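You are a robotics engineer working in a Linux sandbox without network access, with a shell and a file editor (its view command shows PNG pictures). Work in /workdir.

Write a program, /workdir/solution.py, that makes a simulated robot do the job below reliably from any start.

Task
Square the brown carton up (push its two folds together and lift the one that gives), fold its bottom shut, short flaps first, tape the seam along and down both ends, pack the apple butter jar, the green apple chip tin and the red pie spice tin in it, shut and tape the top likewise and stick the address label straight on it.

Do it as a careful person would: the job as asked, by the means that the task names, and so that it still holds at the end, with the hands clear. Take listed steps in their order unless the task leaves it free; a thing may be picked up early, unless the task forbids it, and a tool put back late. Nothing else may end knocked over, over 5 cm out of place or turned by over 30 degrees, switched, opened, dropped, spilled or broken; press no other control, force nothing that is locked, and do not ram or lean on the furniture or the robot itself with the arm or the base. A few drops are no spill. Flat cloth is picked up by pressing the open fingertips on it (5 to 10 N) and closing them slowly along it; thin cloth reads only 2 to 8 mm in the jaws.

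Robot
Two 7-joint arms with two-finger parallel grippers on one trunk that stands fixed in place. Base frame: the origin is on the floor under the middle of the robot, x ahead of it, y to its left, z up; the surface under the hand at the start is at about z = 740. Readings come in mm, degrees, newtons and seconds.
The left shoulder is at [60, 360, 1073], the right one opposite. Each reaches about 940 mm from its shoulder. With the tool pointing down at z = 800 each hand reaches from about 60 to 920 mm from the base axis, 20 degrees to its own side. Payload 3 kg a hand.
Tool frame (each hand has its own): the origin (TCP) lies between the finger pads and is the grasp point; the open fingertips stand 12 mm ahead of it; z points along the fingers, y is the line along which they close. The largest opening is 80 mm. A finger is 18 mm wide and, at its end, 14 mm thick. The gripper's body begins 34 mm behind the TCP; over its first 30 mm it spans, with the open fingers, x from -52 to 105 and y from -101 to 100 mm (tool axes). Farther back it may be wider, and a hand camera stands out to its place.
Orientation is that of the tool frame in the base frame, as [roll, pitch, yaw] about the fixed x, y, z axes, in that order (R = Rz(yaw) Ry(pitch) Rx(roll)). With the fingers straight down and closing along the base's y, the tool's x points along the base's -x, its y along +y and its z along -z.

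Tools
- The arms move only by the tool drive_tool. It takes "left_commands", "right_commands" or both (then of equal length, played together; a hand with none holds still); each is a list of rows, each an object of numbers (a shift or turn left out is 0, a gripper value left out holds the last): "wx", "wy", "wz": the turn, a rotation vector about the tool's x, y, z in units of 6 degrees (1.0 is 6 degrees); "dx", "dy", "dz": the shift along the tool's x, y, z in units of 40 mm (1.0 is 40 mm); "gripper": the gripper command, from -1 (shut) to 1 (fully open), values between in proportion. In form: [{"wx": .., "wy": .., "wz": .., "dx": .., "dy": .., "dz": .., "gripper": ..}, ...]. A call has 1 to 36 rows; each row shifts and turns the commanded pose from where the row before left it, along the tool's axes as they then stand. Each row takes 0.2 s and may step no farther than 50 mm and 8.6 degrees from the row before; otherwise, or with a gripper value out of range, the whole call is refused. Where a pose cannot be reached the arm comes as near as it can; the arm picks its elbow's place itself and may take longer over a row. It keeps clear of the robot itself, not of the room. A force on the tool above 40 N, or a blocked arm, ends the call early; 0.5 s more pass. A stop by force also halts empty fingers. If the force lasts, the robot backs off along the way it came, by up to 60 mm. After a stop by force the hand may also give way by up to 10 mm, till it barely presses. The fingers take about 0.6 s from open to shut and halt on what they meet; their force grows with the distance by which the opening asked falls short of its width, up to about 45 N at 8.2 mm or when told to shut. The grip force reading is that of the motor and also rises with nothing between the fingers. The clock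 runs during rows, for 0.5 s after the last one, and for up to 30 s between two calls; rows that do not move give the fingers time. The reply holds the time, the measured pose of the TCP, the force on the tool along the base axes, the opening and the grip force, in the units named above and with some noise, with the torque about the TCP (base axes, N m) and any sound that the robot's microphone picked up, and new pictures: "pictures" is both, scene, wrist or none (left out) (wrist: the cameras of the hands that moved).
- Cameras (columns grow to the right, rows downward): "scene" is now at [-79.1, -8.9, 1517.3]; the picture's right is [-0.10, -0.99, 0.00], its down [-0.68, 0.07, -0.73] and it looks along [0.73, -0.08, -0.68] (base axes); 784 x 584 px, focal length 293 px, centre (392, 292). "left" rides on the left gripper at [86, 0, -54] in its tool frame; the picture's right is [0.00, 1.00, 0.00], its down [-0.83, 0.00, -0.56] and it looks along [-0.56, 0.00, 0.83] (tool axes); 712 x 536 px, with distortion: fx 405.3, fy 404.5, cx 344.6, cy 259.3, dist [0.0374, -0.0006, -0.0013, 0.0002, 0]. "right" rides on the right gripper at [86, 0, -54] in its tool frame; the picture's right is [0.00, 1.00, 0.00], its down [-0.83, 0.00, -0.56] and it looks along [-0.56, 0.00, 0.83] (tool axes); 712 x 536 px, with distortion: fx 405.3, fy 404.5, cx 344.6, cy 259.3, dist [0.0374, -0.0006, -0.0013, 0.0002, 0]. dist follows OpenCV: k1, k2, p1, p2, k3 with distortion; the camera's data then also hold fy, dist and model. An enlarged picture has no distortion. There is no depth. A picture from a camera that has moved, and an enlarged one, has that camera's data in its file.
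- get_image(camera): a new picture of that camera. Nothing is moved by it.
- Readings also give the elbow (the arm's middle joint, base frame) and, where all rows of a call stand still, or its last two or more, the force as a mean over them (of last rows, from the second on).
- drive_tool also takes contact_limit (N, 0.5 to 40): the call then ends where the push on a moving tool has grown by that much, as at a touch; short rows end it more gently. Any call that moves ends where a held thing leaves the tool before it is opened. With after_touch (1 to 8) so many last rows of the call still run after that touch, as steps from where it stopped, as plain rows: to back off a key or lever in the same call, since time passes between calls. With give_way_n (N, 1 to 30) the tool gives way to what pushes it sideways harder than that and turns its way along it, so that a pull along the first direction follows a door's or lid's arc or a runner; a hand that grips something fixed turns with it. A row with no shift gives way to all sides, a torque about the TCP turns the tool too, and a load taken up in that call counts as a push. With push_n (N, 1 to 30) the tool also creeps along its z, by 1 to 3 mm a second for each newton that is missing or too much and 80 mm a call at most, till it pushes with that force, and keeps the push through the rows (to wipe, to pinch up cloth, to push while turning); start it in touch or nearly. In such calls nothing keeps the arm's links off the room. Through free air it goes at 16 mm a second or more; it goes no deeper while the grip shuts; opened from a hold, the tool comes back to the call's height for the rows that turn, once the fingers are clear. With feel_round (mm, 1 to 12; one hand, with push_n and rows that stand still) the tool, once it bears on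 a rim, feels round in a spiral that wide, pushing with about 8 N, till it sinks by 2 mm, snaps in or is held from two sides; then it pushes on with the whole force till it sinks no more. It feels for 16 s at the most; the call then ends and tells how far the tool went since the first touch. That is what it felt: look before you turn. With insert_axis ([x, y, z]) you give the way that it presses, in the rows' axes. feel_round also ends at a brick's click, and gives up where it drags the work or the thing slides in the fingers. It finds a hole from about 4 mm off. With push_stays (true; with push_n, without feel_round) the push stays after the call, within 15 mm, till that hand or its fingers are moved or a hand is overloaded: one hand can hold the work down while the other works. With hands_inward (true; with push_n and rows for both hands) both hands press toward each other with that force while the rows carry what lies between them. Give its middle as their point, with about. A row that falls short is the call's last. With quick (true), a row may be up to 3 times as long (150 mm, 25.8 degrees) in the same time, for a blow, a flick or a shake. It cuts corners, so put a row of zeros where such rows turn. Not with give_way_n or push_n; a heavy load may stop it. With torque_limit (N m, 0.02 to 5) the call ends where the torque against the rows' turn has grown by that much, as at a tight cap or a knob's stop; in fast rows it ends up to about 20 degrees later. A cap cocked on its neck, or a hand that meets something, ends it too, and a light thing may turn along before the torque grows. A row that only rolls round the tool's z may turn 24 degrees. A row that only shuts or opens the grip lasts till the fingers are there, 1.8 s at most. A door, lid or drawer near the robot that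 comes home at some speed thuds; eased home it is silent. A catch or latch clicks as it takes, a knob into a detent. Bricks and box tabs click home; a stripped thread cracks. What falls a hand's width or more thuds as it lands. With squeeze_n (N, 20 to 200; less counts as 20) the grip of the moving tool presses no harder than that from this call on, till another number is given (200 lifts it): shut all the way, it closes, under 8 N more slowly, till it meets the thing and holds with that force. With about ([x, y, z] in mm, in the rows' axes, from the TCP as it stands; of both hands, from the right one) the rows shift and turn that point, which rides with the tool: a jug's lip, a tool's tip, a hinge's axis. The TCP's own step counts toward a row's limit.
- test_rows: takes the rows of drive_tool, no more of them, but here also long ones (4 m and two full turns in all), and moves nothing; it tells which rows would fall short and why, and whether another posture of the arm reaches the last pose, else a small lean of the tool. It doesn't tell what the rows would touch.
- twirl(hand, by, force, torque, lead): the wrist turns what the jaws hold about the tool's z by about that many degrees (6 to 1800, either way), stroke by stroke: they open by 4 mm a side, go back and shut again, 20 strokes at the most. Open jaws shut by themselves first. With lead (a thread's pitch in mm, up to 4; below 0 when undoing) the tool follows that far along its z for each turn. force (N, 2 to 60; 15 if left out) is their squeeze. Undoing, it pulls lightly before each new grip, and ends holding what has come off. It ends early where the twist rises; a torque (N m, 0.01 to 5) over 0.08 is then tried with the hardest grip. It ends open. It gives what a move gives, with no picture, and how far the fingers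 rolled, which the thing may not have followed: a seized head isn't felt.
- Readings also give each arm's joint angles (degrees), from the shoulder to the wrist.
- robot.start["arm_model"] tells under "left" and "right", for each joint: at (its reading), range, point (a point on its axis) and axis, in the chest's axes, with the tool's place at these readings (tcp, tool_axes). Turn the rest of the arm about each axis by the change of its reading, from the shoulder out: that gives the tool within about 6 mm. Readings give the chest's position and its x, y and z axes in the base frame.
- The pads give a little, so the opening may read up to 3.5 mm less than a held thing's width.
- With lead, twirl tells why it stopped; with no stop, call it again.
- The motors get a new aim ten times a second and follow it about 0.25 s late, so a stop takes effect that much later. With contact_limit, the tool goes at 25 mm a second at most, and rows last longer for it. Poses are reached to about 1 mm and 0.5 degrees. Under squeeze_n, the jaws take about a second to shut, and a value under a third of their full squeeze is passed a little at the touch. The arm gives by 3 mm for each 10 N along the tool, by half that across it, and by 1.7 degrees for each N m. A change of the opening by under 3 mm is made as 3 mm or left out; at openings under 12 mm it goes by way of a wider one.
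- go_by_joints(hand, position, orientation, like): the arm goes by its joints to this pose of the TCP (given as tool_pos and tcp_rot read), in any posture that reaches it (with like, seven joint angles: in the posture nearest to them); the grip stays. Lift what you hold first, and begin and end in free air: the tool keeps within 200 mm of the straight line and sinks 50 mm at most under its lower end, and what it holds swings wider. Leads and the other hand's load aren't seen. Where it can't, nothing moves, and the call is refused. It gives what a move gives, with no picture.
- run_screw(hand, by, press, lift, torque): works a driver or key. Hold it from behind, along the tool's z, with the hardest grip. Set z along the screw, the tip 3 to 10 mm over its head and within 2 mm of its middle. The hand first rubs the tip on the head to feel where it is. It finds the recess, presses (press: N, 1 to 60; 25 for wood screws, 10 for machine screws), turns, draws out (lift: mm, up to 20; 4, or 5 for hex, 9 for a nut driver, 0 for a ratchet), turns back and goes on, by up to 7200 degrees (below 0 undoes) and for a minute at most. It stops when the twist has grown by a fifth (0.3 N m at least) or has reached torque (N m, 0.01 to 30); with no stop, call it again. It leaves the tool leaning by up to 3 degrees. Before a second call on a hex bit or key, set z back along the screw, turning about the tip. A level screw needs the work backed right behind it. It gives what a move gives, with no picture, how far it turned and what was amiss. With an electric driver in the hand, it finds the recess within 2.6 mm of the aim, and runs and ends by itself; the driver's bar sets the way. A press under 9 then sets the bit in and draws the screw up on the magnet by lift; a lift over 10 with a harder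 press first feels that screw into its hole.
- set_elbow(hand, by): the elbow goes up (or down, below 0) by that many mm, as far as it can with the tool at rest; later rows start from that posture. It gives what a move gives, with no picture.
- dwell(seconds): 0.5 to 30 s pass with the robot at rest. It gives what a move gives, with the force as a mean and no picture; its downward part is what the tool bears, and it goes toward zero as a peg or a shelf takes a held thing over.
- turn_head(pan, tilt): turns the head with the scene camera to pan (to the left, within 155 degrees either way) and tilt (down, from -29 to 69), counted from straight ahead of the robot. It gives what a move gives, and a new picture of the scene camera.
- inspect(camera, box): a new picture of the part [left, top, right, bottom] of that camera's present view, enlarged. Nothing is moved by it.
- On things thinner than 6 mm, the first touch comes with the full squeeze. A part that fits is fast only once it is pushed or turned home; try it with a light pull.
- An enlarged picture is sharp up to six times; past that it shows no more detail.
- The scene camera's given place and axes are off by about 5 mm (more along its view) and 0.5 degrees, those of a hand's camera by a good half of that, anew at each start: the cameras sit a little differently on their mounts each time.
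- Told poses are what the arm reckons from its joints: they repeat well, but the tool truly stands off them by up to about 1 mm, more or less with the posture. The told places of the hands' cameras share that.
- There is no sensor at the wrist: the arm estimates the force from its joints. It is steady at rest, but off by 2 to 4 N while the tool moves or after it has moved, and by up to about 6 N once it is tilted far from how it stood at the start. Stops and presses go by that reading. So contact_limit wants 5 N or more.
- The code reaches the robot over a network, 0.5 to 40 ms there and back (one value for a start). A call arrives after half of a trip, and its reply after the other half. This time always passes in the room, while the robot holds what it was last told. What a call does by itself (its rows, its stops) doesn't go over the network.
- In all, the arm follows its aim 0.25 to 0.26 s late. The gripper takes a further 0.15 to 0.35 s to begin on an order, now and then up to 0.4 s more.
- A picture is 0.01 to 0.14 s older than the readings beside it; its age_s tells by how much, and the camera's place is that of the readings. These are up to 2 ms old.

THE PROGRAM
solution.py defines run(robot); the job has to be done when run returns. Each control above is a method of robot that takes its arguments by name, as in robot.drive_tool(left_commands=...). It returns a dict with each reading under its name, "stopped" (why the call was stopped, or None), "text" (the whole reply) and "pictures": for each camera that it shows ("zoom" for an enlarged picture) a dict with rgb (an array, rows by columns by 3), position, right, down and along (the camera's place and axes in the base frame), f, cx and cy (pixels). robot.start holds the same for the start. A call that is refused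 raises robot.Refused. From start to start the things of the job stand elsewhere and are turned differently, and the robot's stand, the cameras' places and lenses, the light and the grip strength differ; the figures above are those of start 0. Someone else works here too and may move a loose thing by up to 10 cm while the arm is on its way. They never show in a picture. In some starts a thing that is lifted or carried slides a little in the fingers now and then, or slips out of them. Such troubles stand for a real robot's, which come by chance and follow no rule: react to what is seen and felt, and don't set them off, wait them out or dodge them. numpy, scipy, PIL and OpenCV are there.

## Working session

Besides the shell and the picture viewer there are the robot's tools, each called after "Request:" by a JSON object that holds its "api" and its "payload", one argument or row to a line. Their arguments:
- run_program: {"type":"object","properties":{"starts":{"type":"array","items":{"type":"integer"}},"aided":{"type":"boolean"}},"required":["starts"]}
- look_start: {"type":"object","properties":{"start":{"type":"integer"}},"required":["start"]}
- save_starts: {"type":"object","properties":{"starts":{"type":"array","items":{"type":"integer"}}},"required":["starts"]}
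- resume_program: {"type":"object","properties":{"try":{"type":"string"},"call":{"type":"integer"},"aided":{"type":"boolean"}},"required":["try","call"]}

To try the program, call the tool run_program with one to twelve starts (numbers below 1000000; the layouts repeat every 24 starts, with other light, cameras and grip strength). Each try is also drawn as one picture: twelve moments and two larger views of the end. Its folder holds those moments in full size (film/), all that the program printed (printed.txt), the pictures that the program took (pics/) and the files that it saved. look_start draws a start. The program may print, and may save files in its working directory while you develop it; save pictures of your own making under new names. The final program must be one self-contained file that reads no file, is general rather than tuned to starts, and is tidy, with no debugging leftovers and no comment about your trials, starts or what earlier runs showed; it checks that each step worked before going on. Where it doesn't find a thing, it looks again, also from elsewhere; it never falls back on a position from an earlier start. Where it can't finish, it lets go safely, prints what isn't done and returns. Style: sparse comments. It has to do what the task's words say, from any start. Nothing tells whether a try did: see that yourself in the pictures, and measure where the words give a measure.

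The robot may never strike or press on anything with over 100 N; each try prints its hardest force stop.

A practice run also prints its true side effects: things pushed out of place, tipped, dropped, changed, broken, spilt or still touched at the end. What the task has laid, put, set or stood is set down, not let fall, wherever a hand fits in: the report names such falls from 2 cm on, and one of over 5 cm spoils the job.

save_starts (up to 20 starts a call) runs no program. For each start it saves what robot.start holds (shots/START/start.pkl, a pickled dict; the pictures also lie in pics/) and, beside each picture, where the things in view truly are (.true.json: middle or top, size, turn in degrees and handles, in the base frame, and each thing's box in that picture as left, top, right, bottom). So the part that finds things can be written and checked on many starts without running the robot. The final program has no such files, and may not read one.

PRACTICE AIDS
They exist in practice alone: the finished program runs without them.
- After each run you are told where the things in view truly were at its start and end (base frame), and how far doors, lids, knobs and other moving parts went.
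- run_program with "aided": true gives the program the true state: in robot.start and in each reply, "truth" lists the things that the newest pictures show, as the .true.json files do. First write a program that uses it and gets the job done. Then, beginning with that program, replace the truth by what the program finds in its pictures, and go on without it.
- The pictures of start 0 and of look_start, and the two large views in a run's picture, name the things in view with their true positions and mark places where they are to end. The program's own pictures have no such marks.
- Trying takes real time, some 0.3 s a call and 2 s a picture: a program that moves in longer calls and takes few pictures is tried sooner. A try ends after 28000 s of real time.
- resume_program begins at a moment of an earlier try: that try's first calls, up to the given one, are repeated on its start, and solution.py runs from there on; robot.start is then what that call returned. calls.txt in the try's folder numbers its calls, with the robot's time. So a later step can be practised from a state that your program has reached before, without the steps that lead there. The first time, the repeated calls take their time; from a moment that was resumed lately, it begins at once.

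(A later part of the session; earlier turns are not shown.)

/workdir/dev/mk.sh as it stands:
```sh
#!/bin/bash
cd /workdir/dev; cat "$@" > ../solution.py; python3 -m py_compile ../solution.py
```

```bash
cd /workdir && ls && wc -l src/* solution.py && cat go.sh mk.sh lg.sh
```

```text
__pycache__
aik.py
dev
go.sh
kin.py
lg.sh
lib.py
mk.sh
mont.py
pics
runs
shots
solution.py
src
start0
t1.py
t10.py
t2.py
t3.py
t4.py
t5.py
t6.py
t7.py
t8.py
t9.py
tools.py
v
x.sh
   120 src/a_math.py
    85 src/b_things.py
   281 src/c_eyes.py
   178 src/d_arms.py
    78 src/e_sight.py
   186 src/f_job.py
   161 src/g_square.py
   119 src/h_close.py
   211 src/i_tape.py
   133 src/j_pack.py
   100 src/k_label.py
    33 src/z_run.py
  1760 solution.py
  3445 total
#!/bin/sh
# go.sh [last stage|-] [state json] : dev build
cd /workdir
{ if [ -n "$2" ]; then echo "STATE = _json.loads('''$(cat $2)''')"; else echo "STATE = None"; fi
  echo "BASE = STATE['call'] if STATE else 0"
  echo "def run(robot): run_stages(robot, STATE, '$1')"; } > dev/_tail.py
./mk.sh dev/log.py dev/_tail.py
[ -n "$2" ] && grep -o '"call": [0-9]*' $2; true
#!/bin/sh
# mk.sh [extra dev files] : builds solution.py from src/ (plus dev files)
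cd /workdir; cat src/[a-z]_*.py "$@" > solution.py
python3 -m py_compile solution.py
#!/bin/sh
# lg.sh RUN FROM TO [width] : compact log between two patterns
sed -n "/$2/,/$3/p" /workdir/runs/$1*/log.txt | grep -v "^  File\|^    [a-z~^]\|>home:\|>swing:" | sed 's/drive [a-z_]*:[0-9]*>//; s/_logged_box:[0-9]*>//; s/ g[0-9]* / /g' | cut -c1-${4:-210}
```

```bash
cd /workdir && cat src/a_math.py src/b_things.py src/c_eyes.py
```

```text
"""Squares up a flat carton, tapes its bottom, packs it, tapes its top and labels it.

Lengths are in mm, angles in degrees, forces in N, all in the robot's base frame.
"""
import contextlib
import itertools
import math
from collections import namedtuple
from functools import partial

import cv2
import numpy as np
from scipy.spatial.transform import Rotation

X, Y, Z = np.eye(3)
HANDS = ('left', 'right')
TABLE = 740.0


class Trouble(Exception):
    """A step that did not work."""


# ---------------------------------------------------------------- geometry

def V(*values):
    return np.array(values, float)


def sin(degrees):
    return math.sin(math.radians(degrees))


def cos(degrees):
    return math.cos(math.radians(degrees))


def wrap(degrees, period=360):
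    return (degrees + period / 2) % period - period / 2


def unit(v):
    return v / np.linalg.norm(v, axis=-1, keepdims=True)


def heading(azimuth):
    return V(cos(azimuth), sin(azimuth), 0)


def azimuth_of(v):
    return math.degrees(math.atan2(v[1], v[0]))


def level(p, z=TABLE):
    return V(p[0], p[1], z)


def apart(p, q):
    return math.hypot(p[0] - q[0], p[1] - q[1])


def rot(axis, degrees):
    return Rotation.from_rotvec(unit(axis) * math.radians(degrees)).as_matrix()


def pose(p=(0, 0, 0), R=np.eye(3)):
    T = np.eye(4)
    T[:3, :3], T[:3, 3] = R, p
    return T


def inverse(T):
    return pose(-T[:3, :3].T @ T[:3, 3], T[:3, :3].T)


def carry(T, points):
    return np.asarray(points, float) @ T[:3, :3].T + T[:3, 3]


def shifted(T, d):
    return pose(T[:3, 3] + d, T[:3, :3])


def turned(T, point, axis, degrees):
    R = rot(axis, degrees)
    return pose(point + R @ (T[:3, 3] - point), R @ T[:3, :3])


def aim(z, x):
    """Tool axes with the fingers along z and the camera's side as near to x as can be."""
    z = unit(z)
    x = unit(x - (x @ z) * z)
    return np.column_stack([x, np.cross(z, x), z])


def down(azimuth):
    return aim(-Z, heading(azimuth))


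def gap(A, B):
    turn = Rotation.from_matrix(A[:3, :3].T @ B[:3, :3]).magnitude()
    return np.linalg.norm(A[:3, 3] - B[:3, 3]), math.degrees(turn)


def between(A, B, t):
    w = Rotation.from_matrix(A[:3, :3].T @ B[:3, :3]).as_rotvec()
    return pose(A[:3, 3] + t * (B[:3, 3] - A[:3, 3]), A[:3, :3] @ Rotation.from_rotvec(w * t).as_matrix())


def standing(place, z=TABLE):
    """The frame of a thing at place = (x, y, azimuth)."""
    return pose(level(place, z), rot(Z, place[2]))


def block(xs, ys, zs):
    return np.array([(x, y, z) for x in xs for y in ys for z in zs], float)


def drum(centre, radius, zs):
    return np.array([level(centre, z) + radius * heading(a) for z in zs for a in range(0, 360, 12)])


# ---------------------------------------------------------------- the things

HALF_LENGTH, HALF_WIDTH, CARD = 101.7, 71.7, 3.4
LONG_HINGE, SHORT_HINGE, FLAP = 51.0, 47.3, 70.3
FAR, LEFT, NEAR, RIGHT = range(4)
OPEN, SPREAD, SPRUNG, SHUT = V(0, 0, 0, 0), V(0, -48, 0, -48), V(85, 41, 85, 41), V(90, 90, 90, 90)
LABEL_Z = TABLE + 75

# along: its place on the carton's length; tilt: how the hand leans to keep off the short flaps
Good = namedtuple('Good', 'name colour radius height lid_radius lid_height along tilt')
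GOODS = (Good('apple butter jar', 'gold', 26, 66, 24.5, 13, 64, -19),
         Good('green apple chip tin', 'green', 27, 70, 27, 24, -55, 35),
         Good('red pie spice tin', 'red', 22, 55, 22, 22, 5, 3))


def carton(corner=90, plus=OPEN, minus=OPEN):
    """Walls and flaps as slabs about the carton's middle: x along the long walls, z through the tube.

    corner is the angle between the walls. plus and minus give how far the flaps at either end of z
    are folded in, for the walls at +x, +y, -x and -y.
    """
    slant = 70 * heading(corner)
    corners = [100 * X - slant, 100 * X + slant, -100 * X + slant, -100 * X - slant]
    slabs = []
    for i in range(4):
        a, b = corners[i], corners[(i + 1) % 4]
        along, half = unit(b - a), np.linalg.norm(b - a) / 2
        out = np.cross(along, Z)
        middle = (a + b) / 2 + out * CARD / 2
        hinge = LONG_HINGE if i % 2 else SHORT_HINGE
        skin = (-CARD / 2, CARD / 2)
        slabs.append(middle + block((-half, half), skin, (-hinge, hinge)) @ np.array([along, out, Z]))
        for up, folded in ((Z, plus[i]), (-Z, minus[i])):
            axes = np.array([along, cos(folded) * out + sin(folded) * up, cos(folded) * up - sin(folded) * out])
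            slabs.append(middle + hinge * up + block((3 - half, half - 3), skin, (0, FLAP)) @ axes)
    return slabs


def placed(T, solids):
    return [carry(T, solid) for solid in solids]


def lying_carton(place, corner):
    """On a long wall; place gives the tube's middle and the way from the left fold to the right one."""
    return placed(standing(place, TABLE + CARD + 70 * sin(corner)) @ pose(R=rot(X, 90)), carton(corner))


def flat_carton(place):
    return lying_carton(place, 2)


def standing_carton(place, flaps, corner, bottom_up):
    """Bottom up, it stands on its open top flaps; else on its shut bottom."""
    z = TABLE + LONG_HINGE + (FLAP if bottom_up else CARD / 2)
    return placed(standing(place, z), carton(corner, flaps, OPEN if bottom_up else SHUT))


def carton_on_end(place):
    """Standing on a short wall, its shut bottom ahead."""
    return placed(standing(place, TABLE + HALF_LENGTH + CARD / 2) @ pose(R=rot(Y, 90)), carton(90, SHUT))


def lid(good, place):
    return [drum(place, good.lid_radius, (TABLE + good.height - good.lid_height, TABLE + good.height - 0.5))]


def gun_frame(place):
    """x runs from the handle to the roller, y to the side of the roll."""
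    return standing(place, TABLE + 29)


def gun_red_parts(place):
    handle = np.vstack([block((-150.5, -18.5), (-24.6, -12.2), (-14, 10)), block((-146.5, -22.5), (-28.6, -8.2), (-14, 10)),
                        block((-146.5, -22.5), (-24.6, -12.2), (-18, 14))])
    return placed(gun_frame(place), [handle, drum((37.1, 9), 37.6, (24,))])


def label_sheet(place):
    return placed(standing(place, LABEL_Z), [block((-57, 57), (-38, 38), (0,))])


def feeder_outline(label):
    return carry(standing(label), block((-34, 86), (-59, 59), (0,)))


# ---------------------------------------------------------------- pictures

class Lens:
    """What is learnt about a camera: the table's colour in it and the error of its told place."""

    def __init__(self, mm, degrees):
        self.grey = V(150, 150, 150)
        self.error = np.zeros(6)
        self.doubt = V(mm, mm, mm, degrees, degrees, degrees)


class View:
    def __init__(self, picture, lens):
        self.lens, self.f, self.centre = lens, picture['f'], V(picture['cx'], picture['cy'])
        rgb = np.ascontiguousarray(picture['rgb'], np.uint8)
        if picture.get('dist') is not None:
            def matrix(fy):
                return np.array([[self.f, 0, picture['cx']], [0, fy, picture['cy']], [0, 0, 1]], float)
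            rgb = cv2.undistort(rgb, matrix(picture['fy']), V(*picture['dist']), None, matrix(self.f))
        self.rgb = cv2.GaussianBlur(rgb.astype(np.float32), (0, 0), 0.7)
        self.size = V(rgb.shape[1], rgb.shape[0])
        axes = np.column_stack([picture['right'], picture['down'], picture['along']])
        self.told = pose(picture['position'], Rotation.from_matrix(axes).as_matrix())

    def frame(self):
        error = self.lens.error
        return self.told @ pose(error[:3], Rotation.from_rotvec(error[3:], degrees=True).as_matrix())

    def project(self, points):
        p = carry(inverse(self.frame()), points)
        return self.centre + self.f * p[..., :2] / np.maximum(p[..., 2:], 1)

    def shows(self, uv, border=0):
        return ((uv >= border) & (uv <= self.size - 1 - border)).all(-1)

    def pixels_per_mm(self, point):
        return self.f / np.linalg.norm(point - self.told[:3, 3])

    def tone(self, colour):
        """How much each pixel is of that colour, from 0 to 1."""
        r, g, b = np.moveaxis(self.rgb / self.lens.grey.astype(np.float32), -1, 0)
        total = r + g + b + 0.4

        def ramp(value, low, high):
            return np.clip((value - low) / (high - low), 0, 1)

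        warm = (r - b) / total
        if colour == 'card':
            return ramp(warm, 0.04, 0.15) * ramp((g - b) / total, 0.01, 0.05)
        if colour == 'tape':
            return ramp(warm, 0.25, 0.33) * ramp(g / (r + 0.01), 0.4, 0.5) * ramp(g / (r + 0.01), 0.78, 0.72)
        if colour == 'gold':
            return ramp((np.minimum(r, g) - b) / total, 0.13, 0.21) * ramp(g / (r + 0.01), 0.66, 0.74)
        if colour == 'green':
            return ramp((g - np.maximum(r, b)) / total, 0.03, 0.15)
        if colour == 'red':
            return ramp((r - 1.6 * np.maximum(g, b)) / total, 0.03, 0.2)
        if colour == 'white':
            return ramp(np.minimum(r, np.minimum(g, b)), 0.3, 1.8)
        if colour == 'paper':
            return ramp(warm, 0.02, 0.04) * ramp(warm, 0.13, 0.11) * ramp(g, 0.85, 1.0)
        if colour == 'dim':
            return ramp(g, 0.8, 0.72) * ramp(warm, 0.13, 0.1)
        if colour == 'dark':
            return ramp(g, 0.6, 0.5) * ramp(warm, 0.015, -0.015)
        return ramp(abs(warm), 0.06, 0.04) * ramp(g, 0.72, 0.8)

    def learn_grey(self, points):
        """Takes the commonest colour at these points for the table's."""
        uv = self.project(points)
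        colours = sample(self.rgb, uv[self.shows(uv, 4)][None])[0] + 1
        casts = colours / colours.sum(1, keepdims=True)
        plain = np.linalg.norm(casts - 1 / 3, axis=1) < 0.07
        near = np.linalg.norm(casts - np.median(casts[plain], axis=0), axis=1) < 0.015
        self.lens.grey = np.median(colours[near], axis=0)


def sample(image, uv):
    uv = uv.astype(np.float32)
    return cv2.remap(image, uv[..., 0], uv[..., 1], cv2.INTER_LINEAR, borderValue=0)


class Plan:
    """A level grid of points, for seeing a picture from straight above."""

    def __init__(self, xs, ys, z, cell=2):
        self.xs, self.ys, self.cell = np.arange(*xs, cell), np.arange(*ys, cell), cell
        self.points = block(self.xs, self.ys, (z,)).reshape(len(self.xs), len(self.ys), 3)

    def tone(self, view, colour):
        return sample(view.tone(colour), view.project(self.points))

    def blobs(self, mask, least, opening=6, closing=0):
        """The points of each patch of at least that area, largest first."""
        mask = mask.astype(np.uint8)
        for operation, mm in ((cv2.MORPH_CLOSE, closing), (cv2.MORPH_OPEN, opening)):
            mask = cv2.morphologyEx(mask, operation, np.ones((int(mm / self.cell) | 1,) * 2, np.uint8))
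        _, labels, stats, _ = cv2.connectedComponentsWithStats(mask, connectivity=4)
        areas = stats[1:, cv2.CC_STAT_AREA] * self.cell ** 2
        return [self.points[labels == i + 1][:, :2] for i in np.argsort(-areas) if areas[i] >= least]


def rectangle(points):
    """Middle, azimuth of the long side, length and width of the least rectangle round the points."""
    middle, (a, b), azimuth = cv2.minAreaRect(points.astype(np.float32))
    return V(*middle), azimuth + (90 if b > a else 0), max(a, b), min(a, b)


def silhouette(view, solids):
    cover = np.zeros(view.rgb.shape[:2], np.uint8)
    for solid in solids:
        hull = cv2.convexHull(np.clip(view.project(solid), -2e3, 4e3).astype(np.float32))
        cv2.fillConvexPoly(cover, np.round(hull * 16).astype(np.int32), 1, shift=4)
    return cover


class Outline:
    """Points on the outline of convex solids, each matched to the picture's nearest falling edge."""

    def __init__(self, view, tone, solids, reach):
        self.view, corners = view, np.vstack(solids)
        self.scale = view.pixels_per_mm(corners.mean(0))
        uv = view.project(corners)
        spacing = max(3, np.ptp(uv, axis=0).sum() / 150)
        rows, first = [], 0
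        for solid in solids:
            hull = first + cv2.convexHull(uv[first:first + len(solid)].astype(np.float32), returnPoints=False)[:, 0]
            for i, j in zip(hull, np.roll(hull, -1)):
                n = min(200, int(np.linalg.norm(uv[j] - uv[i]) / spacing + 0.7))
                rows += [(i, j, (k + 0.5) / n) for k in range(n)]
            first += len(solid)
        rows = np.array(rows).reshape(-1, 3)
        self.i, self.j, self.t = rows[:, 0].astype(int), rows[:, 1].astype(int), rows[:, 2:]
        self.normal = unit(uv[self.j] - uv[self.i])[:, ::-1] * V(1, -1)
        here = self.points(corners)
        beyond = here[:, None] + V(2, 2 + 4 * self.scale)[:, None] * self.normal[:, None]
        keep = view.shows(here, 8) & ~sample(silhouette(view, solids), beyond).any(1)
        self.count = max(keep.sum(), 1)
        offsets = np.arange(-reach * self.scale - 2, reach * self.scale + 2.1, 0.5)
        profile = sample(tone, here[:, None] + offsets[:, None] * self.normal[:, None])
        fall, offsets = np.maximum(profile[:, :-6] - profile[:, 6:], 0), offsets[3:-3]
        peak = (fall * (1 - 0.4 * abs(offsets) / offsets[-1])).argmax(1)
        strength = fall[np.arange(len(fall)), peak]
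        weight = np.maximum(fall - strength[:, None] / 2, 0) * (abs(offsets - offsets[peak, None]) < 3.1) + 1e-9
        self.edge = here + ((weight @ offsets) / weight.sum(1))[:, None] * self.normal
        self.keep = keep & (strength > 0.25 * np.ptp(np.percentile(profile, (5, 95))) + 0.04) & view.shows(self.edge, 6)

    def points(self, corners):
        return self.view.project(corners[self.i] * (1 - self.t) + corners[self.j] * self.t)

    def misfit(self, corners):
        return ((self.points(corners) - self.edge) * self.normal).sum(1)[self.keep] / self.scale


def fit(shape, start, views, colour, reaches=(14, 6, 3, 2), lenses=(), doubt=30):
    """Fits the parameters of shape, and the errors of the given lenses, to its outline in the views.

    Returns the parameters and the share of the outline that matches, in the worst view.
    """
    n, tones = len(start), [view.tone(colour) for view in views]
    prior = np.concatenate([start, np.zeros(6 * len(lenses))])
    doubts = np.concatenate([np.broadcast_to(doubt, n)] + [lens.doubt for lens in lenses])
    p = np.concatenate([start] + [lens.error for lens in lenses])

    def corners(q):
        for k, lens in enumerate(lenses):
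            lens.error = q[n + 6 * k:n + 6 * k + 6]
        return np.vstack(shape(q[:n]))

    def misfit(q):
        points = corners(q)
        return np.concatenate([outline.misfit(points) for outline in outlines])

    for reach in reaches:
        outlines = [Outline(view, tone, shape(p[:n]), reach) for view, tone in zip(views, tones)]
        r = misfit(p)
        J = np.column_stack([(misfit(p + 0.05 * axis) - r) / 0.05 for axis in np.eye(len(p))])
        step = np.zeros(len(p))
        for width in np.geomspace(reach, reach / 4, 5):
            weighted = J.T * (0.4 / (1 + ((r + J @ step) / width) ** 2))
            step = np.linalg.solve(weighted @ J + np.diag(doubts ** -2.0), -weighted @ r - (p - prior) / doubts ** 2)
        p = p + step
        points = corners(p)
    return p[:n], min((abs(o.misfit(points)) < 1.2 + 0.7 / o.scale).sum() / o.count for o in outlines)


def best_fit(shape, starts, view, colour, least, **options):
    fits = [fit(shape, start, [view], colour, **options) for start in starts]
    place, share = max(fits, key=lambda f: f[1], default=(None, 0))
    return place if share >= least else None


def share_of(view, colour, points):
    return float(sample(view.tone(colour), view.project(points)[None]).mean())


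# ---------------------------------------------------------------- finding things

Table = namedtuple('Table', 'front left leaflet')


def find_table(view):
    view.learn_grey(Plan((560, 800), (-560, 480), TABLE, 8).points.reshape(-1, 3))
    plan = Plan((200, 1150), (-700, 900), TABLE, 4)
    bare, dim = plan.tone(view, 'table') > 0.5, plan.tone(view, 'dim') > 0.5
    ahead = abs(plan.ys) < 300
    under = (dim[:, ahead].sum(1) > 4 * bare[:, ahead].sum(1)) & (dim[:, ahead].mean(1) > 0.35) & (plan.xs < 640)
    front = plan.xs[under].max(initial=plan.xs[0]) + 8
    strip = bare[(plan.xs > front + 10) & (plan.xs < front + 100)].mean(0) > 0.3
    off = np.convolve(strip, np.ones(20), 'full')[19:] == 0
    left = plan.ys[np.argmax(off & (plan.ys > 350))] - 4
    behind = (plan.points[..., 0] > front + 250) & (plan.points[..., 0] < front + 620) & (abs(plan.points[..., 1]) < 450)
    sheets = plan.blobs((plan.tone(view, 'paper') > 0.5) & behind, 8000, 20, 12)
    leaflet = cv2.convexHull(sheets[0].astype(np.float32))[:, 0] if sheets else None
    return Table(front, left, leaflet)


def table_plan(table, z):
    return Plan((table.front - 70, table.front + 600), (table.left - 1320, table.left + 10), z)


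def find_flat_carton(view, table):
    """The slots between the upper layer's flaps lie nearer to the left fold, which tells the ends apart."""
    def slots(place):
        across = [*range(-110, -60, 3), *range(60, 110, 3)]
        points = carry(standing(place, TABLE + 12), block(range(-44, -15), across, (0,))).reshape(29, -1, 3)
        shades = sample(view.rgb[..., 0], view.project(points)).mean(1)
        return 1 - shades.min() / (np.median(shades) + 1)

    plan = table_plan(table, TABLE + 9)
    card = (plan.tone(view, 'card') > 0.5) & (plan.points[..., 0] > table.front - 15)
    for blob in plan.blobs(card, 45000, 30, 10)[:2]:
        middle, azimuth, _, _ = rectangle(blob)
        starts = [V(*middle, wrap(azimuth + turn)) for turn in (0, 90, 180, 270)]
        fits = [fit(flat_carton, start, [view], 'card', (25, 14, 6, 3, 2)) for start in starts]
        place, share = max(fits, key=lambda f: min(f[1], 0.5) + slots(f[0]))
        if share > 0.4 and slots(place) > 0.15:
            return place
    return None


def find_good(view, table, good, others=()):
    plan = table_plan(table, TABLE + good.height - 8)
    starts = [blob.mean(0) for blob in plan.blobs(plan.tone(view, good.colour) > 0.5, 900, 14)]
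    starts = [p for p in starts if all(apart(p, q) > reach for q, reach in others)]
    return best_fit(lambda p: lid(good, p), starts[:5], view, good.colour, 0.6)


def find_gun(view, table):
    plan = table_plan(table, TABLE + 50)
    blobs = plan.blobs(plan.tone(view, 'red') > 0.5, 1500, 8)[:6]
    starts = []
    for hub in blobs:
        for handle in blobs:
            way = hub.mean(0) - handle.mean(0)
            if 100 < np.linalg.norm(way) < 165 and rectangle(handle)[2] > 100:
                azimuth = azimuth_of(way) + wrap(rectangle(handle)[1] - azimuth_of(way), 180)
                starts.append(V(*(hub.mean(0) - (rot(Z, azimuth) @ V(37, 9, 0))[:2]), azimuth))
    return best_fit(gun_red_parts, starts, view, 'red', 0.6)


def find_label(view, table):
    """The label's middle and the azimuth from its free end to the end that lies on the feeder."""
    plan = table_plan(table, LABEL_Z)
    dark, white = plan.tone(view, 'dark') > 0.5, plan.tone(view, 'white')
    for feeder in plan.blobs(dark & (plan.points[..., 0] > table.front + 5), 3000, 8, 6)[:4]:
        hull = cv2.convexHull(feeder.astype(np.float32))
        if cv2.contourArea(hull) > 35000:
            continue
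        near = np.linalg.norm(plan.points[..., :2] - hull[:, 0].mean(0), axis=-1) < 130
        for sheet in plan.blobs(near & (white > 0.85 * np.percentile(white[near], 95)), 4000, 10, 14)[:1]:
            middle, azimuth, _, _ = rectangle(sheet)
            place = best_fit(label_sheet, [V(*middle, azimuth)], view, 'white', 0.6, reaches=(5, 3, 2))
            if place is not None:
                ends = [share_of(view, 'dark', carry(standing(place, LABEL_Z), block((x,), range(-45, 46, 5), (0,))))
                        + share_of(view, 'dark', carry(standing(place, LABEL_Z), block((x * 0.8,), (-48, 48), (0,))))
                        for x in (-66, 66)]
                return V(*place[:2], wrap(place[2] + (0 if ends[1] > ends[0] else 180)))
    return None
```

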